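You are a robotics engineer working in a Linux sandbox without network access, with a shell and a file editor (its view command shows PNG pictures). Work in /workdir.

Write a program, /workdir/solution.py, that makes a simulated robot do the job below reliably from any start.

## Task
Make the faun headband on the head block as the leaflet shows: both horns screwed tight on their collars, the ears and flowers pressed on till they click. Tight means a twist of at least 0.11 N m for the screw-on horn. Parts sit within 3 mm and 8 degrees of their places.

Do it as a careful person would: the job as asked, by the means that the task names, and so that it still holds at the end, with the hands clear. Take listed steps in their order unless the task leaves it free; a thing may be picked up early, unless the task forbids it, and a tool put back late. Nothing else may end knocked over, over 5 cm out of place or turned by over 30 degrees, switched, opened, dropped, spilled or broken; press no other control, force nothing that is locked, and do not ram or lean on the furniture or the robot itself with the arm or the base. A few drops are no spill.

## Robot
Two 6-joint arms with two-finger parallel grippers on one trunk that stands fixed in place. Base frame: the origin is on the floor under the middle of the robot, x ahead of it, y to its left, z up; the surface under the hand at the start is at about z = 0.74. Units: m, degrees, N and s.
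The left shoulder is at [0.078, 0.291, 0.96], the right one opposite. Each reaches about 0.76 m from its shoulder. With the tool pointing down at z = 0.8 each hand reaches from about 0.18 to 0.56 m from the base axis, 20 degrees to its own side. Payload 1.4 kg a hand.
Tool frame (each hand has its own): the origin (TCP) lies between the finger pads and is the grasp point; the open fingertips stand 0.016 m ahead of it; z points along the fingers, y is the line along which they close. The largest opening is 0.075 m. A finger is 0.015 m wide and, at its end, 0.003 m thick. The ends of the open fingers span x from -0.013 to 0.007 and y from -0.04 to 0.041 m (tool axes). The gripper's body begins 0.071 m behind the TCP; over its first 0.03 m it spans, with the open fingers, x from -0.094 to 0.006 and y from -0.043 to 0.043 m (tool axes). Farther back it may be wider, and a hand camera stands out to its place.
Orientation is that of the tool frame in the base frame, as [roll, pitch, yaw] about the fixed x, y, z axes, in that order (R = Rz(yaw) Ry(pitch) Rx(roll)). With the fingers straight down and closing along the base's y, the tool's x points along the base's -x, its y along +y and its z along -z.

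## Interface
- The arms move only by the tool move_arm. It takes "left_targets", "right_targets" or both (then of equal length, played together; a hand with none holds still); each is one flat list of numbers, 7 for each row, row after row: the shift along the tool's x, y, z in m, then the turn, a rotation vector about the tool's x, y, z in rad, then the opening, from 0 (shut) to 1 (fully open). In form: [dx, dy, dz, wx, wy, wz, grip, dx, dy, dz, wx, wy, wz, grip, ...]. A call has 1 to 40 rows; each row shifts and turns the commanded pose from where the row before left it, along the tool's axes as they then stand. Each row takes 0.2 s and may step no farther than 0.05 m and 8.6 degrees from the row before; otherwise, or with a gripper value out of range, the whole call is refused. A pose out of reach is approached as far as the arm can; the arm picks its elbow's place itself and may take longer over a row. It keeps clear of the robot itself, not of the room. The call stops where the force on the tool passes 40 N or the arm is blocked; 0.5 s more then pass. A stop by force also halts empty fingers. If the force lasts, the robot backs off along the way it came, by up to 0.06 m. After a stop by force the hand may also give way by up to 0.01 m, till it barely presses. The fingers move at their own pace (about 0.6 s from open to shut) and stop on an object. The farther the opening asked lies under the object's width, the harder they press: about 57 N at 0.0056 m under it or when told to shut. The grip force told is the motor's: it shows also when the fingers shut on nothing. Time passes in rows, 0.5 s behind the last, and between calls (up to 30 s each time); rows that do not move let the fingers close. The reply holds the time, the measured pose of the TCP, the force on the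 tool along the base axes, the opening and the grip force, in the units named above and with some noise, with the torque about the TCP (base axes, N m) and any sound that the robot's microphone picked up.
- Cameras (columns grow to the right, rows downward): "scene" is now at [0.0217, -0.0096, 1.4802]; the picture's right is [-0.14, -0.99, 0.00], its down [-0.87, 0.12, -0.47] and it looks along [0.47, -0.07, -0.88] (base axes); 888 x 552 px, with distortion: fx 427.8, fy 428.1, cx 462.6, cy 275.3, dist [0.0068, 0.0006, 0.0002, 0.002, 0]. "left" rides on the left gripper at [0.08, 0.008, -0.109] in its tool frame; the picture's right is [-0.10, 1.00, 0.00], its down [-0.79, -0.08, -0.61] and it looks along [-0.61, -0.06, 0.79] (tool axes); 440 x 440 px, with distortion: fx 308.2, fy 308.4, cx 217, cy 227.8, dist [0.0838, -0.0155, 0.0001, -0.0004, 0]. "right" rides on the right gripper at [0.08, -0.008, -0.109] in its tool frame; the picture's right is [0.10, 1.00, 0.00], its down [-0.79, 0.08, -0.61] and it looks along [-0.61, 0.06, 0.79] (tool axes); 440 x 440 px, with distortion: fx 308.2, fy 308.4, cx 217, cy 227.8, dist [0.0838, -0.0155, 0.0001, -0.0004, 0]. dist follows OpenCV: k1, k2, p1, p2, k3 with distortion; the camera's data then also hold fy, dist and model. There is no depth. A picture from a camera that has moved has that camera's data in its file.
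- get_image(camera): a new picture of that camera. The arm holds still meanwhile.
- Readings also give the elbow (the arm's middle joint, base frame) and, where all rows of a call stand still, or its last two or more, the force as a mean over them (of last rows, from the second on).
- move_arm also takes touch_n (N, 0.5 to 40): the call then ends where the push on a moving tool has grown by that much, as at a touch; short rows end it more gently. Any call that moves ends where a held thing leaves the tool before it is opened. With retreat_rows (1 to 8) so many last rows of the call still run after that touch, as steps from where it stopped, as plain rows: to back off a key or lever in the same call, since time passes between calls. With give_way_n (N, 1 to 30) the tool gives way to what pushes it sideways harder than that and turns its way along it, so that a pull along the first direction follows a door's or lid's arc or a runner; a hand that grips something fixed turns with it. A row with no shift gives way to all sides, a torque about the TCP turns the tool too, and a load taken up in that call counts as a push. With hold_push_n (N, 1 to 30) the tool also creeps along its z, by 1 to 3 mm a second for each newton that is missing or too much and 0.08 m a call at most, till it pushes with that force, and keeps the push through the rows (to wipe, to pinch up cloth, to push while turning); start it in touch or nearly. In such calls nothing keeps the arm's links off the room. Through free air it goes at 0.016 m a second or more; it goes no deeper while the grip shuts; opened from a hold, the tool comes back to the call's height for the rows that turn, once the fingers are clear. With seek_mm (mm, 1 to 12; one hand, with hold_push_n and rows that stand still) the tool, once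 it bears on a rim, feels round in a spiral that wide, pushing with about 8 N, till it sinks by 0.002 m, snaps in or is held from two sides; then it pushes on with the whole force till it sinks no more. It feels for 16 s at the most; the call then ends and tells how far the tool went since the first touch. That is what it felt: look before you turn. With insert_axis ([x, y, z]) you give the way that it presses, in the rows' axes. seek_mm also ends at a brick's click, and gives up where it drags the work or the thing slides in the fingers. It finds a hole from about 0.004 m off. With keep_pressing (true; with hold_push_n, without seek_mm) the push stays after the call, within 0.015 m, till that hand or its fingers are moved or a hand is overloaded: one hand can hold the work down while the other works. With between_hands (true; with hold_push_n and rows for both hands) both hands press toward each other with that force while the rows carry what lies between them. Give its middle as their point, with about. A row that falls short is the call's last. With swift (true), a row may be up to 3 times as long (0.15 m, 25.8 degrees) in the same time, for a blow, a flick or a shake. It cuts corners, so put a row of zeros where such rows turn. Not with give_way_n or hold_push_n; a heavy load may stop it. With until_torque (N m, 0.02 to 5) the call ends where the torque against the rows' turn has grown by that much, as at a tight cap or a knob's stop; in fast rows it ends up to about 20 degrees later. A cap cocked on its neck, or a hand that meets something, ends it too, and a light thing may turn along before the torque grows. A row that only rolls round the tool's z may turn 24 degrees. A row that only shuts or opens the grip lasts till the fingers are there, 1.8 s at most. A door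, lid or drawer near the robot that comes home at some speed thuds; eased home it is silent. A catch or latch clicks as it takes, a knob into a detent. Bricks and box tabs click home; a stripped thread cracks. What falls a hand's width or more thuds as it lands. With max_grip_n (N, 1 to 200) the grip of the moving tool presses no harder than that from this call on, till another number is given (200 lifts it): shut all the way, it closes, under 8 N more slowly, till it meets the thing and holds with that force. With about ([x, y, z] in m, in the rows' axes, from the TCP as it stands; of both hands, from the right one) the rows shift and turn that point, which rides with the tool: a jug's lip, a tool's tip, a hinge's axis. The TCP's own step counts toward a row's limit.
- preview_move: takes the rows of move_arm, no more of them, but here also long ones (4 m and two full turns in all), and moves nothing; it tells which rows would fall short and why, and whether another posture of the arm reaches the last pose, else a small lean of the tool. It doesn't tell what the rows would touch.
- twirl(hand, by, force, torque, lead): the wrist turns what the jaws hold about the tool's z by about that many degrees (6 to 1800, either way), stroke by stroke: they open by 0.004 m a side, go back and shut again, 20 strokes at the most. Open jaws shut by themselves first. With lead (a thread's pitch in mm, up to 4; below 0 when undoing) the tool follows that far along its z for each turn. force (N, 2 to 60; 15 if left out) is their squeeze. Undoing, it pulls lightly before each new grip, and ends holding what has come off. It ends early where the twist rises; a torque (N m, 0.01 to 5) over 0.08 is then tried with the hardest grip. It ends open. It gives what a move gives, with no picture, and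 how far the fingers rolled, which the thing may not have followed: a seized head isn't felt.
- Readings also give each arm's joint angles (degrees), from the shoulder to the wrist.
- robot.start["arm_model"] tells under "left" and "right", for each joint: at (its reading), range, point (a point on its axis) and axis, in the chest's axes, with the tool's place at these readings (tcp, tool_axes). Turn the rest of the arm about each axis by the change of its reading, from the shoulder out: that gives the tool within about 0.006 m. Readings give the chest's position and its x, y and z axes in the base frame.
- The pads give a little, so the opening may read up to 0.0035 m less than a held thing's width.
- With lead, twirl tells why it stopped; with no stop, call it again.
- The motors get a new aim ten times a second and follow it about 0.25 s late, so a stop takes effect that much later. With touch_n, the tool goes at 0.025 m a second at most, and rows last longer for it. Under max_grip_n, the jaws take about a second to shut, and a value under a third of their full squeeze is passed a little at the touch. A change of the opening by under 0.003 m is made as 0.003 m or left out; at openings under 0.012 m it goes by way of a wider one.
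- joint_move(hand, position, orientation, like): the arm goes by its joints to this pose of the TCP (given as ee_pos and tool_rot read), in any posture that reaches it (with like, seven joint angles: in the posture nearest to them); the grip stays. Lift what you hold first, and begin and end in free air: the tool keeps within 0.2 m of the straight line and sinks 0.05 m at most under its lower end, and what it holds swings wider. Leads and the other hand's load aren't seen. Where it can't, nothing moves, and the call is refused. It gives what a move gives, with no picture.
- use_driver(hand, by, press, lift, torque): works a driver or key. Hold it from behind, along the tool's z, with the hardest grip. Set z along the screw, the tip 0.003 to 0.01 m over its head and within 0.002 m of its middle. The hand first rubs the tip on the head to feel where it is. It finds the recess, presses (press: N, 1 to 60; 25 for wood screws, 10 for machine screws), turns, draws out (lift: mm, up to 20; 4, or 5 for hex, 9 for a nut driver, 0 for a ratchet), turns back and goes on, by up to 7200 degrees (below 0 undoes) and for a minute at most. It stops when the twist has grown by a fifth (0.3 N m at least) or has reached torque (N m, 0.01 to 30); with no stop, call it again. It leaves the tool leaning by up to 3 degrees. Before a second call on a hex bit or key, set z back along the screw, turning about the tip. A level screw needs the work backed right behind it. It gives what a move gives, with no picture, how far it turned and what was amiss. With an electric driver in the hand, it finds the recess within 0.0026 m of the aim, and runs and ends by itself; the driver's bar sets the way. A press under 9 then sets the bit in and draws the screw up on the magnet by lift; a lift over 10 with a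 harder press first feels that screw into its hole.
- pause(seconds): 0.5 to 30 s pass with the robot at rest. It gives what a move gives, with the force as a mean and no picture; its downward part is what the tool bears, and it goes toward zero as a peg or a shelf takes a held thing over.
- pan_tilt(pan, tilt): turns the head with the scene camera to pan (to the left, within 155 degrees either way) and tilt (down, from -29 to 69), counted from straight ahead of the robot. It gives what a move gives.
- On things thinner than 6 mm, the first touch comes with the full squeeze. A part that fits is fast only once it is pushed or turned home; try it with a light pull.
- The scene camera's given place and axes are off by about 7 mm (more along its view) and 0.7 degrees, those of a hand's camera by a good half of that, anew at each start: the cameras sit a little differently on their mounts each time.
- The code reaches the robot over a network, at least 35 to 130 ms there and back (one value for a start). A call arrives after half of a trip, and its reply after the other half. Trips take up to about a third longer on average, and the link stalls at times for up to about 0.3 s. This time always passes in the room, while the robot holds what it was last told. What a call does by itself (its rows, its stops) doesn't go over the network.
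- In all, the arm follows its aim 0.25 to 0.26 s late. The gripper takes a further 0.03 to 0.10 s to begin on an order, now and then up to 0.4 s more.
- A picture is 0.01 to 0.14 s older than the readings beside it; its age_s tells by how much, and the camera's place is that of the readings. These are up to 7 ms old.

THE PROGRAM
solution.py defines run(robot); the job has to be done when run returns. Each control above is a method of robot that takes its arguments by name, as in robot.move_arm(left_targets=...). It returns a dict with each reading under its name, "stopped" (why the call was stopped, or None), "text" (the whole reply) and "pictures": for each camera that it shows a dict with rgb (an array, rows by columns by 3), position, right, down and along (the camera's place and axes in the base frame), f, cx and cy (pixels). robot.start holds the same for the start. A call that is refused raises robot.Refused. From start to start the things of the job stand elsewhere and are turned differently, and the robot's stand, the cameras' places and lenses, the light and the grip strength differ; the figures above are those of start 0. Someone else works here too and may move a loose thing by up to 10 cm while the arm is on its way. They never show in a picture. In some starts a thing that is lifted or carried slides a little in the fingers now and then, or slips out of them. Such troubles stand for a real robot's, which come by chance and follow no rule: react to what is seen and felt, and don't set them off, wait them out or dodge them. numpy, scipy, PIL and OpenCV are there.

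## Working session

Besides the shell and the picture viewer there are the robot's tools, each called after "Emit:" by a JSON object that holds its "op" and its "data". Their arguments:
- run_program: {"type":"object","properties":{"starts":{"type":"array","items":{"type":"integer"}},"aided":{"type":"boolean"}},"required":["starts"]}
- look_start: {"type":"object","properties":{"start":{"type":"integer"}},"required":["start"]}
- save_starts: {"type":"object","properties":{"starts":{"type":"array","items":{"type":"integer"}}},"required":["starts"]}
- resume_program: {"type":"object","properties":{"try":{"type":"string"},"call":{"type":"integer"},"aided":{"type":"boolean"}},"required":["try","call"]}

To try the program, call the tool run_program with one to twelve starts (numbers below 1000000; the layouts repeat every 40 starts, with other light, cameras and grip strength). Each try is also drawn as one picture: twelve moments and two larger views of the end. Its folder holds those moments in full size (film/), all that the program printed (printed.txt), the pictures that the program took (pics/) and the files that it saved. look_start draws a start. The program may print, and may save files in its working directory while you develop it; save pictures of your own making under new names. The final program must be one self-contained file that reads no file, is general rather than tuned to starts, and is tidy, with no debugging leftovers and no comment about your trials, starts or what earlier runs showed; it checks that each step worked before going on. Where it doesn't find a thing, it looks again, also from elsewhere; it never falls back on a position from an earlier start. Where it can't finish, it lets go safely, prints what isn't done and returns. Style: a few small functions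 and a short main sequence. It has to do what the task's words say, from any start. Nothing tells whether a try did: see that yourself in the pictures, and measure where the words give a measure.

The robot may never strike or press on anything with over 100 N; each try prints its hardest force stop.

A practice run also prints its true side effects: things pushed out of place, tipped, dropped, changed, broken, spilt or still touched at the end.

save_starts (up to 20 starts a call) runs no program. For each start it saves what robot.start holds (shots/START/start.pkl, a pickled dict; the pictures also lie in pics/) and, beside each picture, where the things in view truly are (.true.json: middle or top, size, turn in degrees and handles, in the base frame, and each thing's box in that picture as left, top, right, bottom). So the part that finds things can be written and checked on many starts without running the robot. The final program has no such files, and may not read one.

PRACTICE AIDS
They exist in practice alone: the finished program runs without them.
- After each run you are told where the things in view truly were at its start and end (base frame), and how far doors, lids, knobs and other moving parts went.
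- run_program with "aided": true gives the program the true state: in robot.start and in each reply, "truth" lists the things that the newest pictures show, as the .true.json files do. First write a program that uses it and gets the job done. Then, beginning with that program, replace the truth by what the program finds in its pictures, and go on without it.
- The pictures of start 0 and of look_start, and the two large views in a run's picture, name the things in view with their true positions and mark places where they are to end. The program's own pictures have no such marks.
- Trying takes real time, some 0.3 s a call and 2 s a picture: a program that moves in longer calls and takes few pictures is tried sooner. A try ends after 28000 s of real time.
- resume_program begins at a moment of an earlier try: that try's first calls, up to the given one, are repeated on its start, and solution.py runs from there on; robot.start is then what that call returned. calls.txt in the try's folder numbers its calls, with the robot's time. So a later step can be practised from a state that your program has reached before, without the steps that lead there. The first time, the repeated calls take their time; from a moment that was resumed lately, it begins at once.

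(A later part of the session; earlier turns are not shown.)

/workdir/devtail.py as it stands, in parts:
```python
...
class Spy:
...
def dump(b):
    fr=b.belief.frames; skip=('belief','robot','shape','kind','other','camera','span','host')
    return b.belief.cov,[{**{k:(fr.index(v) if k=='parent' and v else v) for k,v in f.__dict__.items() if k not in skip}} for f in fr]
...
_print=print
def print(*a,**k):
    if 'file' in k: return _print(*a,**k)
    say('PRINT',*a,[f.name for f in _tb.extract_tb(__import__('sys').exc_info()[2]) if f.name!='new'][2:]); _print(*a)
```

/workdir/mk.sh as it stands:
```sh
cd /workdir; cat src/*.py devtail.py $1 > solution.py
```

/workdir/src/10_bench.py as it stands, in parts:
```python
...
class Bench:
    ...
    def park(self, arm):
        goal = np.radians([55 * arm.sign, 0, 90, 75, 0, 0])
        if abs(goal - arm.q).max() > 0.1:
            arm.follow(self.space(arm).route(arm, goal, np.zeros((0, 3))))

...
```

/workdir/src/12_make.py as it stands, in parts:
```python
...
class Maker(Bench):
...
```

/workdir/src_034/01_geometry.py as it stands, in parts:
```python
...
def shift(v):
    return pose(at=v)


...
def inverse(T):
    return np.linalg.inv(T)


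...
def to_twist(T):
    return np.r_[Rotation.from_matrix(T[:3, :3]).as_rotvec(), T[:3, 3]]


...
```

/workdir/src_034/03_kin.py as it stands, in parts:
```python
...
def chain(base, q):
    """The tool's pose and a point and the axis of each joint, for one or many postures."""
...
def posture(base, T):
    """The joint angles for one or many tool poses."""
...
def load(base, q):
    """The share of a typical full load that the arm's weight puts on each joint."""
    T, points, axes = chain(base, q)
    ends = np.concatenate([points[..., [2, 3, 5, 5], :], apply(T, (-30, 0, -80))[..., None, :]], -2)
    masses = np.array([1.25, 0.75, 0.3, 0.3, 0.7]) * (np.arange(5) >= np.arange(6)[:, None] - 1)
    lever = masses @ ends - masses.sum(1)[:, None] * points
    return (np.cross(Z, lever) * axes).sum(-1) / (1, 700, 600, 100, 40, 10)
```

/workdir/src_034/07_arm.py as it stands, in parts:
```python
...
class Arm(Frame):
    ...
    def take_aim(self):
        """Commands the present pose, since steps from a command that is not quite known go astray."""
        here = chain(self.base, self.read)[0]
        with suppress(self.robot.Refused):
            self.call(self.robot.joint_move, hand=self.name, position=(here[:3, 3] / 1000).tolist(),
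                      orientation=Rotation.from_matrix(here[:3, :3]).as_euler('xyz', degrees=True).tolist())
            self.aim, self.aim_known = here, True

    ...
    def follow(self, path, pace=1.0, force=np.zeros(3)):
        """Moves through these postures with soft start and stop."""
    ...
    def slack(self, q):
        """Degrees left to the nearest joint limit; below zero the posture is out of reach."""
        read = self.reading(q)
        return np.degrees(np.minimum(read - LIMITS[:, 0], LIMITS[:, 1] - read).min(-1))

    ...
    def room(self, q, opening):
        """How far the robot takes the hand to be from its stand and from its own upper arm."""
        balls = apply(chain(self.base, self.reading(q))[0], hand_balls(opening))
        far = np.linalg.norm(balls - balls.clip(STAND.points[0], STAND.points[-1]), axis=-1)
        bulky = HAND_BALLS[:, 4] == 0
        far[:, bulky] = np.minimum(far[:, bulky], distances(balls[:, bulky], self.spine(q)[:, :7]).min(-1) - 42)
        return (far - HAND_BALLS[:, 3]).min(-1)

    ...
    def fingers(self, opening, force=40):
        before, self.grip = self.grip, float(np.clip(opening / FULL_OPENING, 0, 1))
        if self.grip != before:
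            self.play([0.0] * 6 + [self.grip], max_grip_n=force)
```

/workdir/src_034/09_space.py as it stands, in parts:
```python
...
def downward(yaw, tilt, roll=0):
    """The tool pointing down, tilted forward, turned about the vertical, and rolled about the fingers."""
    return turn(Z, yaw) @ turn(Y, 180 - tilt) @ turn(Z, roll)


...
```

```bash
cd /workdir && export OMP_NUM_THREADS=1 && python - <<'E'
import pickle,re,collections
o=pickle.load(open('runs/022_start0/probe.pkl','rb'))
print(collections.Counter(re.sub(r'[-\d.]+','#',r[-1])[:300] for r in o if r[0]=='body').most_common(4)); print([r[-1] for r in o if r[0]=='body' and 'every' not in r[-1]][:2])
E
cat > t8.py <<'E'
def run(robot):
    b=Maker(Spy(robot)); dice=np.random.default_rng(int(robot.start['left_ee_pos'][0]*1e4)); out=[]
    for arm in b.arms:
        arm.take_aim(); arm.follow([np.r_[arm.q[0], np.radians([0, 90, 75]), arm.q[4:]]]); b.park(arm)
    t0=_time.time()
    for arm in b.arms:
      arm.follow([posture(arm.base,shift((330,60*arm.sign,1000))@downward(-40*arm.sign,10))])
      for opening in (38,51,0):
        arm.fingers(opening)
        for k in range(40):
            if _time.time()-t0>420: break
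            while True:
                T=shift((0,dice.uniform(-150,150),dice.uniform(752,775)))@downward(dice.uniform(-180,180),dice.uniform(0,40),dice.uniform(-180,180))
                xs=np.arange(330,160,-2.); q=posture(arm.base,np.array([shift(x*X)@T for x in xs])); r=arm.room(q,np.full(len(q),opening))
                i=np.argmax(r<22)
                if i and (arm.slack(q[i:i+25])>3).all() and xs[i]<260: break
            qs=np.vstack([np.linspace(posture(arm.base,arm.aim),posture(arm.base,shift((xs[i]+20,0,60))@T),8)[1:],q[i:i+32]]); last=arm.aim; rows=[]
            for T in chain(arm.base,qs)[0]:
                st=to_twist(inverse(last)@T); last=T; rows+=[*st[3:]/1000,*st[:3],opening/75]
            try: text=robot.preview_move(**{arm.name+'_targets':[float(x) for x in rows]})['text']
            except robot.Refused as e: text='REFUSED '+str(e)
            out.append((opening,arm.name,arm.base,qs,text))
      b.park(arm)
    _pk.dump(out,open('probe.pkl','wb'))
    _print(len(out),out[0][-1][:300])
E
sh mk.sh t8.py
```

```text
[('every row is in reach', 460), ("right hand would fall short: row # (row #: the arm would meet the robot's body; short by # m and # degrees; no clear posture reaches the last pose from here; it does with the tool turned by [#, #, #] degrees about the base axes)", 14), ("left hand would fall short: row # (row #: the arm would meet the robot's body; short by # m and # degrees; no clear posture reaches the last pose from here; it does with the tool turned by [#, #, #] degrees about the base axes)", 11), ("right hand would fall short: row # (row #: the arm would meet the robot's body; short by # m and # degrees; no clear posture reaches the last pose from here)", 4)]
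["right hand would fall short: row 12 (row 12: the arm would meet the robot's body; short by 0.015 m and 2.0 degrees; no clear posture reaches the last pose from here; it does with the tool turned by [-1.0, 15.0, 0.0] degrees about the base axes)", "right hand would fall short: row 12 (row 12: the arm would meet the robot's body; short by 0.015 m and 2.0 degrees; no clear posture reaches the last pose from here; it does with the tool turned by [-14.0, 4.0, 0.0] degrees about the base axes)"]
```

Emit:
{"op": "run_program", "data": {"starts": [18,22,31], "aided": true}}

```text
start 18: the program ran to its end; ended at 67 s after 256 calls; force stops 0; side effects: none; picture: runs/035_start18/film.png
truly, at the start (base frame, m): vine headband middle [0.431, 0.205, 0.811], turned -3.0 degrees; moss collar middle [0.402, 0.117, 0.754], turned -153.0 degrees; moss collar middle [0.541, -0.32, 0.754], turned 161.0 degrees; screw-on horn middle [0.577, -0.183, 0.761], turned 8.0 degrees; left faun ear middle [0.422, 0.379, 0.754], turned -113.0 degrees; screw-on horn middle [0.48, -0.352, 0.761], turned 115.0 degrees; right faun ear middle [0.501, -0.182, 0.756], turned -168.0 degrees; red rose middle [0.405, -0.197, 0.761], turned 163.0 degrees; white daisy middle [0.534, 0.296, 0.761], turned 177.0 degrees; white daisy middle [0.447, -0.27, 0.761], turned 12.0 degrees; pink rose middle [0.743, 0.268, 0.751], turned -112.0 degrees; pink rose middle [0.416, -0.069, 0.761], turned -162.0 degrees; yellow sunflower middle [0.522, 0.371, 0.761], turned 151.0 degrees; dial thermometer middle [0.638, -0.505, 0.801], turned -90.0 degrees; filling funnel middle [0.638, -0.6, 0.808], turned -90.0 degrees
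truly, at the end (base frame, m): vine headband middle [0.431, 0.205, 0.811], turned -3.0 degrees; moss collar middle [0.402, 0.117, 0.754], turned -153.0 degrees; moss collar middle [0.541, -0.32, 0.754], turned 161.0 degrees; screw-on horn middle [0.577, -0.183, 0.761], turned 8.0 degrees; left faun ear middle [0.422, 0.379, 0.754], turned -113.0 degrees; screw-on horn middle [0.48, -0.352, 0.761], turned 115.0 degrees; right faun ear middle [0.501, -0.182, 0.756], turned -168.0 degrees; red rose middle [0.405, -0.197, 0.761], turned 163.0 degrees; white daisy middle [0.534, 0.296, 0.761], turned 177.0 degrees; white daisy middle [0.447, -0.27, 0.761], turned 12.0 degrees; pink rose middle [0.743, 0.268, 0.751], turned -112.0 degrees; pink rose middle [0.416, -0.069, 0.761], turned -162.0 degrees; yellow sunflower middle [0.522, 0.371, 0.761], turned 151.0 degrees
240 left hand would fall short: row 27, 28, 29, 30, 31, 32, 33, 34, 35, 36, 37, 38, 39 (row 27: the arm would meet the robot's body; short by 0.003 m and 0.0 degrees; no clear posture reaches the last pose from here; it does with the tool turned by [-8.0, 29.0, -4.0] degrees about the base axes)

start 22: the program ran to its end; ended at 70 s after 256 calls; force stops 0; side effects: none; picture: runs/035_start22/film.png
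truly, at the start (base frame, m): vine headband middle [0.543, 0.293, 0.815], turned -34.0 degrees; moss collar middle [0.412, -0.186, 0.754], turned -92.0 degrees; moss collar middle [0.668, -0.073, 0.753], turned -166.0 degrees; screw-on horn middle [0.463, -0.469, 0.754], turned -147.0 degrees; left faun ear middle [0.416, 0.409, 0.751], turned -157.0 degrees; screw-on horn middle [0.634, -0.269, 0.761], turned 91.0 degrees; right faun ear middle [0.421, -0.455, 0.751], turned 122.0 degrees; red rose middle [0.403, -0.055, 0.761], turned 163.0 degrees; white daisy middle [0.384, 0.1, 0.752], turned -59.0 degrees; white daisy middle [0.489, -0.342, 0.761], turned -179.0 degrees; pink rose middle [0.407, 0.308, 0.761], turned -64.0 degrees; pink rose middle [0.632, -0.151, 0.761], turned 146.0 degrees; yellow sunflower middle [0.642, 0.066, 0.761], turned -101.0 degrees; head block middle [0.53, -0.025, 0.824], turned -90.0 degrees; headband board middle [0.53, -0.025, 0.754], turned -90.0 degrees
truly, at the end (base frame, m): vine headband middle [0.543, 0.293, 0.815], turned -34.0 degrees; moss collar middle [0.412, -0.186, 0.754], turned -92.0 degrees; moss collar middle [0.668, -0.073, 0.753], turned -166.0 degrees; screw-on horn middle [0.463, -0.469, 0.754], turned -147.0 degrees; left faun ear middle [0.416, 0.409, 0.751], turned -157.0 degrees; screw-on horn middle [0.634, -0.269, 0.761], turned 91.0 degrees; right faun ear middle [0.421, -0.455, 0.751], turned 122.0 degrees; red rose middle [0.403, -0.055, 0.761], turned 163.0 degrees; white daisy middle [0.384, 0.1, 0.752], turned -59.0 degrees; white daisy middle [0.489, -0.342, 0.761], turned -179.0 degrees; pink rose middle [0.407, 0.308, 0.761], turned -64.0 degrees; pink rose middle [0.632, -0.151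, 0.761], turned 146.0 degrees; yellow sunflower middle [0.642, 0.066, 0.761], turned -101.0 degrees
240 left hand would fall short: row 21, 22, 23, 24, 25, 26, 27 (row 21: the arm would meet the robot's body; short by 0.004 m and 0.0 degrees; no clear posture reaches the last pose from here)

start 31: the program ran to its end; ended at 58 s after 256 calls; force stops 0; side effects: none; picture: runs/035_start31/film.png
truly, at the start (base frame, m): vine headband middle [0.638, 0.327, 0.811], turned -178.0 degrees; moss collar middle [0.486, -0.169, 0.754], turned -80.0 degrees; moss collar middle [0.381, -0.006, 0.75], turned -86.0 degrees; screw-on horn middle [0.525, -0.291, 0.761], turned -177.0 degrees; left faun ear middle [0.404, 0.432, 0.753], turned 35.0 degrees; screw-on horn middle [0.656, -0.225, 0.761], turned -54.0 degrees; right faun ear middle [0.571, -0.371, 0.754], turned -30.0 degrees; red rose middle [0.416, -0.189, 0.761], turned 126.0 degrees; white daisy middle [0.461, 0.324, 0.761], turned 35.0 degrees; white daisy middle [0.412, 0.126, 0.761], turned 178.0 degrees; pink rose middle [0.637, 0.16, 0.761], turned -99.0 degrees; pink rose middle [0.396, 0.06, 0.761], turned -11.0 degrees; yellow sunflower middle [0.683, 0.208, 0.753], turned 88.0 degrees; dial thermometer middle [0.638, -0.505, 0.801], turned -90.0 degrees; filling funnel middle [0.638, -0.6, 0.808], turned -90.0 degrees
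truly, at the end (base frame, m): vine headband middle [0.638, 0.327, 0.811], turned -178.0 degrees; moss collar middle [0.486, -0.169, 0.754], turned -80.0 degrees; moss collar middle [0.381, -0.006, 0.75], turned -86.0 degrees; screw-on horn middle [0.525, -0.291, 0.761], turned -177.0 degrees; left faun ear middle [0.404, 0.432, 0.753], turned 35.0 degrees; screw-on horn middle [0.656, -0.225, 0.761], turned -54.0 degrees; right faun ear middle [0.571, -0.371, 0.754], turned -30.0 degrees; red rose middle [0.416, -0.189, 0.761], turned 126.0 degrees; white daisy middle [0.461, 0.324, 0.761], turned 35.0 degrees; white daisy middle [0.412, 0.126, 0.761], turned 178.0 degrees; pink rose middle [0.637, 0.16, 0.761], turned -99.0 degrees; pink rose middle [0.396, 0.06, 0.761], turned -11.0 degrees; yellow sunflower middle [0.683, 0.208, 0.753], turned 88.0 degrees
240 left hand would fall short: row 25, 26, 27, 28, 29, 30, 31, 32, 33, 34, 35, 36, 37, 38, 39 (row 25: the arm would meet the robot's body; short by 0.003 m and 0.0 degrees; no clear posture reaches the last pose from here)
```

```bash
cd /workdir && cat /tmp/bash_jobs.1000/a9a3ca142ed9/stdout | tail -40; cat /tmp/bash_jobs.1000/a9a3ca142ed9/stderr | tail; ls src; wc src/*.py; diff -r src src_034
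```

```text
      1 hea75 col81 col80 hor225 hor226 left ear: no hand reaches it
      1 ear179 ear276 pin88 pin92 left daisy: nowhere
     15 left daisy: nowhere
      1 ['2', '0', '12', '530', '-125'] FAILED the left daisy could not be fitted
      1 dai11 dai88 sun100 red98 | ['2', '0', '12', '530', '-125'] t 1659 looks 233 cpu 192
      1 hea73 col78 col81 hor250 hor169 ear257 ear232 pin106 pin89 left daisy: nowhere
     15 left daisy: nowhere
      1 ['2', '0', '12', '330', '25'] FAILED the left daisy could not be fitted
      1 dai11 right daisy: no hand reaches it
     15 right daisy: no hand reaches it
      1 ['2', '0', '12', '330', '25'] FAILED the right daisy could not be fitted
      1 dai360 sun85 red108 | ['2', '0', '12', '330', '25'] t 1937 looks 258 cpu 383
      1 hea74 col81 col82 hor265 hor207 ear203 ear198 pin119 pin90 left daisy: nowhere
     15 left daisy: nowhere
      1 ['2', '0', '12', '318', '-75'] FAILED the left daisy could not be fitted
      1 dai12 right daisy: no hand reaches it
     15 right daisy: no hand reaches it
      1 ['2', '0', '12', '318', '-75'] FAILED the right daisy could not be fitted
      1 dai407 sun81 red94 | ['2', '0', '12', '318', '-75'] t 1952 looks 250 cpu 364
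      1 hea86 col80 col80 hor268 right horn: there is no room to turn it
     15 right horn: there is no room to turn it
      1 ['2', '0', '12', '330', '-125'] FAILED the right horn could not be fitted
      1 hor144 ear169 ear195 pin102 pin98 left daisy: nowhere
     15 left daisy: nowhere
      1 ['2', '0', '12', '330', '-125'] FAILED the left daisy could not be fitted
      1 dai12 dai106 sun96 red97 | ['2', '0', '12', '330', '-125'] t 1571 looks 225 cpu 246
      1 hea75 col93 col81 hor253 hor168 ear197 ear143 pin101 pin83 left daisy: nowhere
     15 left daisy: nowhere
      1 ['2', '0', '12', '330', '75'] FAILED the left daisy could not be fitted
      1 dai11 right daisy: no hand reaches it
     15 right daisy: no hand reaches it
      1 ['2', '0', '12', '330', '75'] FAILED the right daisy could not be fitted
      1 dai347 sun84 red108 | ['2', '0', '12', '330', '75'] t 1781 looks 238 cpu 338
      1 hea74 col78 col80 hor223 hor223 left ear: no hand reaches it
     15 left ear: no hand reaches it
      1 ['2', '0', '12', '580', '25'] FAILED the left ear could not be fitted
      1 ear338 ear129 pin101 pin90 left daisy: nowhere
     15 left daisy: nowhere
      1 ['2', '0', '12', '580', '25'] FAILED the left daisy could not be fitted
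      1 dai11 dai87 sun94 red104 | ['2', '0', '12', '580', '25'] t 1668 looks 231 cpu 266
01_geometry.py
02_shape.py
03_kin.py
04_models.py
05_belief.py
06_vision.py
06x_find.py
07_arm.py
08_parts.py
09_space.py
10_bench.py
11_plan.py
12_make.py
13_run.py
    95    340   2646 src/01_geometry.py
    83    490   4194 src/02_shape.py
    64    481   3031 src/03_kin.py
   123   1026   7062 src/04_models.py
    89    379   3492 src/05_belief.py
   238   1620  13919 src/06_vision.py
    72    505   3864 src/06x_find.py
   238   1569  13309 src/07_arm.py
   176   1182   8963 src/08_parts.py
    85    697   5280 src/09_space.py
   256   1614  14331 src/10_bench.py
   173   1114   9717 src/11_plan.py
   401   2054  18673 src/12_make.py
    13     40    397 src/13_run.py
  2106  13111 108878 total
diff -r src/10_bench.py src_034/10_bench.py
21c21
<         self.band, self.target = self.parts[0], np.eye(4)
---
>         self.band = self.parts[0]
40d39
<         self.target = target
diff -r src/11_plan.py src_034/11_plan.py
120,122c120
<         """Poses in the air in which the part may pass from hand to hand. A flower needs that only if it is upside down."""
<         if self.part.kind.turns and self.part.pose[2, 2] > -0.5:
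<             return []
---
>         """Poses in the air, over the board, in which the part may pass from hand to hand."""
164c162
<                                     *[(T, self.costs(T, 0), 'air') for T in self.meetings()]]
---
>                                     *[(T, self.costs(T, 0), 'air') for T in self.meetings() if not self.part.kind.turns]]
diff -r src/12_make.py src_034/12_make.py
388c388
<                 part.tried += [self.target, *(arm.pose for arm in self.arms)]
---
>                 part.tried += [arm.pose for arm in self.arms]
391c391
<                 if setbacks > 15:
---
>                 if setbacks > 11:
```

```bash
cd /workdir && cat src/01_geometry.py src/02_shape.py src/03_kin.py src/04_models.py src/05_belief.py
```

```text
"""Makes the faun headband on the head block. Lengths are in millimetres, forces in newtons.

Outlines of solid models are fitted to the pictures. One Kalman filter holds the poses of all things together
with the errors of arms and cameras, so each picture also calibrates the robot.
"""
import copy
import itertools
from collections import namedtuple
from contextlib import suppress
from functools import cached_property, lru_cache

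import cv2
import numpy as np
from scipy.linalg import block_diag
from scipy.ndimage import gaussian_filter1d
from scipy.spatial import ConvexHull, cKDTree
from scipy.spatial.transform import Rotation

X, Y, Z = np.eye(3)


class Trouble(Exception):
    """A step did not go as planned."""


# ---------------------------------------------------------------- poses

def unit(v):
    v = np.asarray(v, float)
    return v / np.maximum(np.linalg.norm(v, axis=-1, keepdims=True), 1e-12)


def pose(axes=None, at=(0, 0, 0)):
    T = np.eye(4)
    if axes is not None:
        T[:3, :3] = axes
    T[:3, 3] = at
    return T


def shift(v):
    return pose(at=v)


def turn(axis, degrees, about=(0, 0, 0)):
    R = cv2.Rodrigues(unit(axis) * np.radians(degrees))[0]
    return pose(R, about - R @ np.asarray(about, float))


def inverse(T):
    return np.linalg.inv(T)


def apply(T, points):
    """Points moved by one pose or by each of a stack of poses."""
    points = np.asarray(points, float)
    offset = T[..., None, :3, 3] if points.ndim > 1 else T[..., :3, 3]
    return points @ np.swapaxes(T[..., :3, :3], -1, -2) + offset


def from_twist(twist):
    return pose(cv2.Rodrigues(np.array(twist[:3], float))[0], twist[3:])


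def to_twist(T):
    return np.r_[Rotation.from_matrix(T[:3, :3]).as_rotvec(), T[:3, 3]]


def adjoint(T):
    """Carries a small twist from the frame T into T's parent frame."""
    R = T[:3, :3]
    return np.block([[R, np.zeros((3, 3))], [np.cross(T[:3, 3], R.T).T, R]])


def angle(a, b):
    return np.degrees(np.arccos(np.clip(np.sum(unit(a) * unit(b), -1), -1, 1)))


def yaw_of(T):
    return np.degrees(np.arctan2(T[1, 0], T[0, 0]))


def distances(a, b):
    """From each of some points to each of some others."""
    return np.linalg.norm(a[..., None, :] - b[..., None, :, :], axis=-1)


def lattice(halves, step):
    """Evenly spaced points in a box around the origin."""
    return np.array(list(itertools.product(*(np.arange(-(half // step), half // step + 1) * step for half in halves))))


def spread(degrees, mm):
    """The covariance of a twist with these standard deviations."""
    return np.diag(np.r_[np.radians(degrees) * np.ones(3), mm * np.ones(3)] ** 2)


# ---------------------------------------------------------------- solids

def box(low, high):
    return np.array(list(itertools.product(*zip(low, high))), float)


def lathe(profile, at=(0, 0, 0), sides=20):
    """Points of a body of revolution about z, from (radius, height) pairs."""
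    a = np.arange(sides) * 2 * np.pi / sides
    return np.vstack([np.c_[r * np.cos(a), r * np.sin(a), np.full(sides, z)] for r, z in profile]) + at


def rod(a, b, radius):
    along = np.subtract(b, a)
    side = unit(np.cross(along, Z + 1e-3 * Y))
    axes = np.c_[side, np.cross(unit(along), side), unit(along)]
    return apply(pose(axes, a), lathe([(radius, 0), (radius, np.linalg.norm(along))], sides=10))


class Shape:
    """A rigid thing made of convex pieces, each given as (colour, points). Colours that blend make no edges."""

    def __init__(self, pieces, step=2.5, blends=False):
        self.pieces, self.step, self.blends = pieces, step, blends
        self.colours = np.array([colour for colour, _ in pieces])
        self.points = np.vstack([points for _, points in pieces])
        self.centre = (self.points.min(0) + self.points.max(0)) / 2
        self.radius = np.linalg.norm(self.points - self.centre, axis=1).max()
        self.centres = np.array([(p.min(0) + p.max(0)) / 2 for _, p in pieces])
        self.radii = np.array([np.linalg.norm(p - c, axis=1).max() for (_, p), c in zip(pieces, self.centres)])
        self.planes, edges, first = [], [], 0
        for k, (_, points) in enumerate(pieces):
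            hull = ConvexHull(points)
            self.planes.append(np.unique(hull.equations.round(4), axis=0))
            normals = hull.equations[:, :3]
            for face, corner in np.argwhere(hull.neighbors > np.arange(len(normals))[:, None]):
                other = hull.neighbors[face, corner]
                if normals[face] @ normals[other] < 0.99999:
                    a, b = np.delete(hull.simplices[face], corner)
                    n = int(np.ceil(np.linalg.norm(points[a] - points[b]) / step))
                    edges += [(k, first + a, first + b, (i + 0.5) / n, 1 / n, *normals[face], *normals[other])
                              for i in range(n)]
            first += len(points)
        edges = np.array(edges)
        self.piece, self.a, self.b = edges[:, :3].T.astype(int)
        self.share = edges[:, 3:4]
        run = self.points[self.b] - self.points[self.a]
        self.middle, self.run = self.points[self.a] + run * edges[:, 3:4], run * edges[:, 4:5]
        self.faces = edges[:, 5:].reshape(-1, 2, 3)

    @cached_property
    def skin(self):
        """Points spread all over the surface."""
        found = [self.points]
        for _, points in self.pieces:
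            for corners in points[ConvexHull(points).simplices]:
                n = int(np.linalg.norm(corners - np.roll(corners, 1, 0), axis=1).max() / self.step) + 1
                i, j = np.triu_indices(n + 1)
                found.append(np.c_[i, j - i, n - j] @ corners / n)
        found = np.vstack(found)
        return found[np.unique(np.round(found / self.step * 1.3), axis=0, return_index=True)[1]]

    def rim(self, eye):
        """Which bits of edge lie on a piece's outline as seen from the eye."""
        facing = np.einsum('nij,nj->ni', self.faces, eye - self.middle)
        return np.flatnonzero(facing[:, 0] * facing[:, 1] < 0)

    def hit(self, eye, rays):
        """How far along each ray the shape is first met, and which piece that is."""
        depth, piece = np.full(len(rays), np.inf), np.full(len(rays), -1)
        to = self.centres - eye
        along = np.maximum(unit(rays) @ to.T, 0)
        near = (to ** 2).sum(1) - along ** 2 < self.radii ** 2
        for k in np.flatnonzero(near.any(0)):
            i, planes = np.flatnonzero(near[:, k]), self.planes[k]
            slope = rays[i] @ planes[:, :3].T + 1e-12
            t = -(planes[:, :3] @ eye + planes[:, 3]) / slope
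            enter, leave = np.where(slope < 0, t, 0).max(1), np.where(slope > 0, t, np.inf).min(1)
            met = (0 < enter) & (enter < leave) & (enter < depth[i])
            depth[i[met]], piece[i[met]] = enter[met], k
        return depth, piece


# ---------------------------------------------------------------- kinematics

SHOULDER_OUT, UPPER_ARM, FOREARM, FOREARM_BEND, WRIST = 20.0, 264.0, 252.24, np.radians(13.76), 74.1
TOOL, WRIST_MOTOR, MAST = np.array([44.0, 0, 166.2]), 70, 70
LIMITS = np.radians([(-120, 120), (-60, 118), (27, 170), (-88, 88), (-88, 88), (-118, 118)])


def spin(axis, radians):
    """Rotation matrices about base axis 0, 1 or 2."""
    i, j = (axis + 1) % 3, (axis + 2) % 3
    R = np.zeros(np.shape(radians) + (3, 3))
    R[..., axis, axis] = 1
    R[..., i, i] = R[..., j, j] = np.cos(radians)
    R[..., j, i], R[..., i, j] = np.sin(radians), -np.sin(radians)
    return R


def chain(base, q):
    """The tool's pose and a point and the axis of each joint, for one or many postures."""
    q = np.moveaxis(np.asarray(q, float), -1, 0)
    swing = spin(2, q[0])
    pitched = swing @ spin(1, q[1] + q[2] + q[3])
    R = pitched @ spin(0, q[4]) @ spin(2, q[5])
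    shoulder = base + SHOULDER_OUT * swing[..., 0]
    elbow = shoulder + UPPER_ARM * (swing @ spin(1, q[1]))[..., 2]
    wrist = elbow + FOREARM * (swing @ spin(1, q[1] + q[2] - FOREARM_BEND))[..., 2]
    hub = wrist + WRIST * pitched[..., 2]
    T = np.zeros(R.shape[:-2] + (4, 4))
    T[..., :3, :3], T[..., :3, 3], T[..., 3, 3] = R, hub + R @ TOOL, 1
    points = np.stack([base + 0 * hub, shoulder, elbow, wrist, hub - WRIST_MOTOR * pitched[..., 0], hub], -2)
    axes = np.stack([swing[..., 2], *[swing[..., 1]] * 3, pitched[..., 0], R[..., 2]], -2)
    return T, points, axes


def posture(base, T):
    """The joint angles for one or many tool poses."""
    R = T[..., :3, :3]
    x, y, z = np.moveaxis(T[..., :3, 3] - R @ TOOL - base, -1, 0)
    swing = np.arctan2(y, x)
    M = spin(2, -swing) @ R
    pitch = np.arctan2(M[..., 0, 2], M[..., 2, 2]) % (2 * np.pi)
    out, up = np.hypot(x, y) - SHOULDER_OUT - WRIST * np.sin(pitch), z - WRIST * np.cos(pitch)
    bend = np.arccos(np.clip((out ** 2 + up ** 2 - UPPER_ARM ** 2 - FOREARM ** 2) / (2 * UPPER_ARM * FOREARM), -1, 1))
    lift = np.arctan2(out, up) - np.arctan2(FOREARM * np.sin(bend), UPPER_ARM + FOREARM * np.cos(bend))
    elbow = bend + FOREARM_BEND
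    return np.stack([swing, lift, elbow, pitch - lift - elbow, -np.arcsin(np.clip(M[..., 1, 2], -1, 1)),
                     np.arctan2(M[..., 1, 0], M[..., 1, 1])], -1)


def jacobian(base, q, at):
    """Turn and shift of the point `at`, in base axes, for each joint's radian."""
    _, points, axes = chain(base, q)
    return np.vstack([axes.T, np.cross(axes, at - points).T])


def load(base, q):
    """The share of a typical full load that the arm's weight puts on each joint."""
    T, points, axes = chain(base, q)
    ends = np.concatenate([points[..., [2, 3, 5, 5], :], apply(T, (-30, 0, -80))[..., None, :]], -2)
    masses = np.array([1.25, 0.75, 0.3, 0.3, 0.7]) * (np.arange(5) >= np.arange(6)[:, None] - 1)
    lever = masses @ ends - masses.sum(1)[:, None] * points
    return (np.cross(Z, lever) * axes).sum(-1) / (1, 700, 600, 100, 40, 10)


# ---------------------------------------------------------------- what the things look like

# Mean and scatter of brightness, redness and yellowness, in logarithms. 'none' only hides what lies behind it.
COLOURS = {
    'board': ((5.00, 0.04, 0.33), (0.35, 0.030, 0.08)),
    'peg': ((4.47, 0.12, 0.47), (0.39, 0.029, 0.08)),
    'head': ((4.66, 0.11, 0.46), (0.37, 0.025, 0.08)),
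    'dark': ((3.90, 0.01, 0.04), (0.45, 0.040, 0.10)),
    'hand': ((3.70, 0.02, 0.03), (0.50, 0.090, 0.14)),
    'steel': ((4.60, 0.00, 0.12), (0.50, 0.050, 0.10)),
    'brown': ((3.90, 0.18, 0.23), (0.44, 0.043, 0.08)),
    'green': ((3.90, -0.27, 0.50), (0.55, 0.120, 0.13)),
    'moss': ((4.30, -0.44, 0.67), (0.45, 0.080, 0.10)),
    'root': ((3.98, 0.14, 0.26), (0.42, 0.049, 0.12)),
    'horn': ((4.28, 0.06, 0.51), (0.44, 0.030, 0.13)),
    'tip': ((4.52, 0.02, 0.62), (0.45, 0.033, 0.13)),
    'ear': ((4.57, 0.18, 0.48), (0.31, 0.020, 0.05)),
    'lining': ((4.65, 0.26, 0.12), (0.35, 0.040, 0.06)),
    'gold': ((4.75, -0.07, 0.88), (0.38, 0.075, 0.27)),
    'yellow': ((4.50, -0.20, 1.17), (0.38, 0.090, 0.23)),
    'white': ((5.25, 0.01, 0.12), (0.32, 0.025, 0.07)),
    'red': ((3.50, 1.00, 0.10), (0.45, 0.260, 0.10)),
    'pink': ((4.14, 0.59, -0.08), (0.45, 0.120, 0.09)),
}
NUMBER = {colour: k + 1 for k, colour in enumerate(COLOURS)}
TABLE, BOARD_HALF, BOARD_THICK = 740.0, np.array([135.0, 420.0]), 9.0
REST, COLLAR_THICK, THREAD = 39.4, 9.7, 7.0
STUD, EAR_PEG, CROWN = np.array([0, 41.1, 113.4]), np.array([0, 86.0, 65.3]), np.array([0, 0, 117.7])
VINE = np.array([(-47.1, 0, 111.6), (-44.1, 34.1, 105.6), (-35.1, 66.1, 88.6)])
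MIRROR = np.array([1, -1, 1])


def both_sides(pieces):
    return pieces + [(colour, points * MIRROR) for colour, points in pieces]


def post(at, radius, height):
    return lathe([(radius, 0), (radius, height - 1), (radius - 0.8, height)], at, sides=10)


def head_shape():
    dome = [(np.cos(a), 85.3 + 65.2 * np.sin(a) ** 1.04) for a in np.radians(np.linspace(0, 87, 12))]
    cheek = np.array([(x, y, z) for x, z in ((12, 38.4), (21.5, 38.4), (17.7, 65), (22, 65)) for y in (60, 78)])
    rest = [('dark', cheek), ('dark', cheek * (-1, 1, 1)), ('dark', box((-21.5, 62, 32), (21.5, 78.7, 38.4)))]
    return Shape([('head', lathe([(1, 30.5), *dome], sides=40) * (76, 66, 1)), ('dark', lathe([(40, 12), (40, 31)])),
                  ('dark', lathe([(81.7, 0), (81.7, 11), (78.5, 12.7)], sides=48)), *both_sides(rest)], 4)


def pegs_shape():
    side = [post((-85.4, 335, 0), 4.3, 9), box((-97, 377.5, 0), (-74, 381.7, 17.5)),
            *[post((-90, y, 0), 2, 4) for y in (140, 200, 260)]]
    pegs = [*side, *[points * MIRROR for points in side],
            *[box((x - 4.3, y - 11.5, 0), (x + 4.3, y + 11.5, 18.5)) for x in (57, 93) for y in (187.3, 323.3)],
            *[post((75, y, 0), 2.7, 7) for y in (-160, -245)], *[post((-20, y, 0), 3, 5) for y in (-150, -220)]]
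    return Shape([('peg', points) for points in pegs], 3)


def band_shape():
    bow = [(70 * np.cos(a), 45.3 + 69.6 * np.sin(a), np.cos(a), np.sin(a)) for a in np.radians(range(0, 91, 10))]
    cuts = [[(x, y - d * ny, z - d * nz) for x in (-13, 13) for d in (0, 3.3)] for y, z, ny, nz in [(70, 0, 1, 0), *bow]]
    boss = lathe([(11.4, 0), (11.4, -14.3)], sides=24)
    boss[24:, 2] -= 0.8 * boss[24:, 1]
    twig = [*(VINE - 9.9 * Z), (-23.9, 72.1, 67.9), (-11.5, 71.2, 58.2)]
    leaf = np.array([(0, -2.7, 0), (0, 2.7, 0), (13.6, -3, 0), (13.6, 3, 0), (17.6, 0, 0), (13.6, 0, 2), (13.6, 0, -2)])
    side = [('brown', np.vstack(pair)) for pair in zip(cuts, cuts[1:])]
    side += [('brown', boss + STUD), ('steel', post(STUD, 3, 18.8)),
             ('brown', box((-8.8, 66, 60.3), (8.8, 95, 65.3))), ('steel', post(EAR_PEG, 3.3, 11))]
    side += [('green', rod(a, b, 2.5)) for a, b in zip(twig, twig[1:])]
    side += [('green', apply(turn(Z, 180 - yaw), leaf) + VINE[k] - 7 * Z)
             for k, yaw in ((0, 38), (1, -18), (1, 58), (2, 2), (2, 78))]
    knots = [*VINE, *(VINE[1:] * MIRROR)]
    return Shape([*both_sides(side), ('green', lathe([(5.1, -4), (5.1, 0)], CROWN)),
                  *[('green', lathe([(5.5, -10), (5.5, 0)], at)) for at in knots],
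                  *[('steel', post(at, 1.5, 8.2)) for at in [*knots, CROWN]]])


def horn_shape():
    middle = np.c_[(0, 0, 1, 3.5, 7.3, 12.7, 19.6, 26.8), np.zeros(8), np.linspace(0, 74, 8)]
    along = [Z, *unit(np.gradient(middle, axis=0))[1:]]
    rings = [apply(pose(np.c_[np.cross(Y, z), Y, z], at), lathe([(r, 0)]))
             for at, z, r in zip(middle, along, (17.1, 16.3, 14.9, 13, 10.6, 7.6, 4.5, 1.1))]
    colours = ['root'] * 2 + ['horn'] * 2 + ['tip'] * 3
    return Shape([(colour, np.vstack(rings[k:k + 2])) for k, colour in enumerate(colours)], blends=True)


def ear_shape(side):
    widths = (3.4, 8.2, 13.2, 16.8, 18.5, 17.6, 14.6, 10.2, 5.8, 1)
    leaf = lathe(zip(widths, (0, 4, 10, 18, 27, 36, 45, 54, 61, 67.1)), sides=16) * (0.3, 1, 1)
    lining = (leaf - 32 * Z) * (0.6, 0.72, 0.75) + (-2.7, 0, 32)
    return Shape([('ear', lathe([(8.5, 0), (8.5, 18), (5, 22.1)])), ('ear', apply(LEAF, leaf) * (1, side, 1)),
                  ('lining', apply(LEAF, lining) * (1, side, 1))], blends=True)


def flower_shape(bloom, colour, heart=None):
    pieces = [('green', lathe([(6.2, 0), (6.8, 9.5)])), ('green', lathe([(6.8, 9.5), bloom[0]])), (colour, lathe(bloom))]
    return Shape(pieces + [(heart, lathe([(3.8, -1), (3.8, 0.1)], bloom[-1][1] * Z))] * bool(heart))


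# Along a finger: tool z, its far edge in tool x, and its inner and outer face.
FINGER = np.array([(-74, -92, 1.2, 26), (-58, -92, 1.2, 25), (-44, -57.4, 0.9, 19.5), (-29, -37.8, 0.6, 13.3),
                   (-14, -27.5, 0.3, 7.1), (12.6, -4.9, -0.3, 2.45)])


@lru_cache(maxsize=40)
def hand_shape(opening):
    cuts = [[(x, y + opening / 2, z) for x in (far, 7.1) for y in faces] for z, far, *faces in FINGER]
    finger = [('hand' if k else 'none', np.vstack(cuts[k:k + 2])) for k in range(5)]
    return Shape([*both_sides(finger), ('none', box((-94, -45, -92), (9, 45, -58))),
                  ('none', lathe([(32, -200), (32, -92)], (-44, 0, 0))), ('none', box((64, -24, -136), (104, 24, -112)))], 4)


LEAF = shift((1.1, 6.6, 16.2)) @ turn(X, -62.3)
ROSE, DAISY = [(8.6, 11.3), (12.2, 14.6), (13.5, 21), (8.2, 23.9)], [(8.3, 12), (11.8, 14), (12.4, 20.8), (5.9, 22.8)]
HEAD, PEGS, BAND, HORN = head_shape(), pegs_shape(), band_shape(), horn_shape()
BOARD = Shape([*PEGS.pieces, *[('board', box((x, y, -BOARD_THICK), (x + 134.5, y + 140, 0)))
                               for x in (-134.5, 0) for y in range(-420, 420, 140)]], 5)
COLLAR = Shape([('moss', lathe([(18.1, 0), (20.1, 2.8), (19.6, 6.5), (14, COLLAR_THICK)], sides=32))])
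STAND = Shape([('none', box((-100, -440, 795), (161, 440, 865)))], 200)
NEIGHBOURS = Shape([('none', box((40, -900, 0), (400, -495, 125)))], 200)
LEAFLET = Shape([('white', box((0, -210, 0), (3, 210, 299)))], 8)
LINKS = [Shape([('none', lathe([(45, -35), (45, length + 35)], sides=10))], 15) for length in (UPPER_ARM, FOREARM, 85, 60)]


# ---------------------------------------------------------------- what is known, and how well

class Belief:
    """One covariance over the errors of all frames."""

    def __init__(self):
        self.cov, self.frames = np.zeros((0, 0)), []

    def add(self, frame, doubt):
        self.frames.append(frame)
        self.cov = block_diag(self.cov, doubt)
        return slice(len(self.cov) - len(doubt), len(self.cov))

    def states(self):
        return [frame.state for frame in self.frames]

    def correct(self, states, step):
        for frame, state in zip(self.frames, states):
            frame.correct(state, step[frame.span])

    def gain(self, slope, weight):
        shared = self.cov @ slope.T
        return shared @ np.linalg.inv(np.eye(len(slope)) + weight @ slope @ shared)

    def narrow(self, slope, weight):
        self.cov = self.cov - self.gain(slope, weight) @ weight @ (slope @ self.cov)
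        self.cov = (self.cov + self.cov.T) / 2

    def measure(self, slope, miss, sigma):
        """Takes in one number that is known by other means than a picture."""
        weight = np.eye(1) / sigma ** 2
        self.correct(self.states(), self.gain(slope[None], weight) @ weight @ [miss])
        self.narrow(slope[None], weight)

    def restate(self, span, slope, doubt=0):
        """Replaces some errors by a mix of the present ones, plus new doubt."""
        self.cov[span] = slope @ self.cov
        self.cov[:, span] = self.cov @ slope.T
        self.cov[span, span] += doubt


class Frame:
    """An uncertain pose that rides on a parent frame."""

    def __init__(self, belief, parent, state, doubt, shape=None):
        self.belief, self.parent, self.state, self.shape = belief, parent, state, shape
        self.span = belief.add(self, doubt)

    @property
    def pose(self):
        return self.parent.pose @ self.state if self.parent else self.state

    @property
    def centre(self):
        return apply(self.pose, self.shape.centre)

    def correct(self, state, step):
        self.state = state @ from_twist(step)

    def slope(self):
        """The twist of this frame for each error in the belief."""
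        own = np.eye(6, len(self.belief.cov), self.span.start)
        return own + adjoint(inverse(self.state)) @ self.parent.slope() if self.parent else own

    def slope_from(self, other):
        return self.slope() - adjoint(inverse(self.pose) @ other.pose) @ other.slope()

    def ride_on(self, parent):
        self.belief.restate(self.span, self.slope_from(parent))
        self.parent, self.state = parent, inverse(parent.pose) @ self.pose

    def loosen(self, degrees, mm, about=None):
        """Allows for a move along the parent's axes, turning about the middle or a given point of this frame."""
        carry = adjoint(pose(self.state[:3, :3].T, self.shape.centre if about is None else about))
        self.belief.cov[self.span, self.span] += carry @ spread(degrees, mm) @ carry.T

    def put(self, parent, T, degrees, mm):
        """Forgets what was known of this frame and starts anew from a pose in the base frame."""
        self.parent, self.state = parent, inverse(parent.pose) @ T if parent else T
        self.belief.restate(self.span, np.zeros((6, len(self.belief.cov))))
        self.loosen(degrees, mm)


class Camera(Frame):
    def __init__(self, belief, parent, state, doubt, name):
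        super().__init__(belief, parent, state, doubt)
        self.name, self.tint = name, np.zeros(3, np.float32)
```

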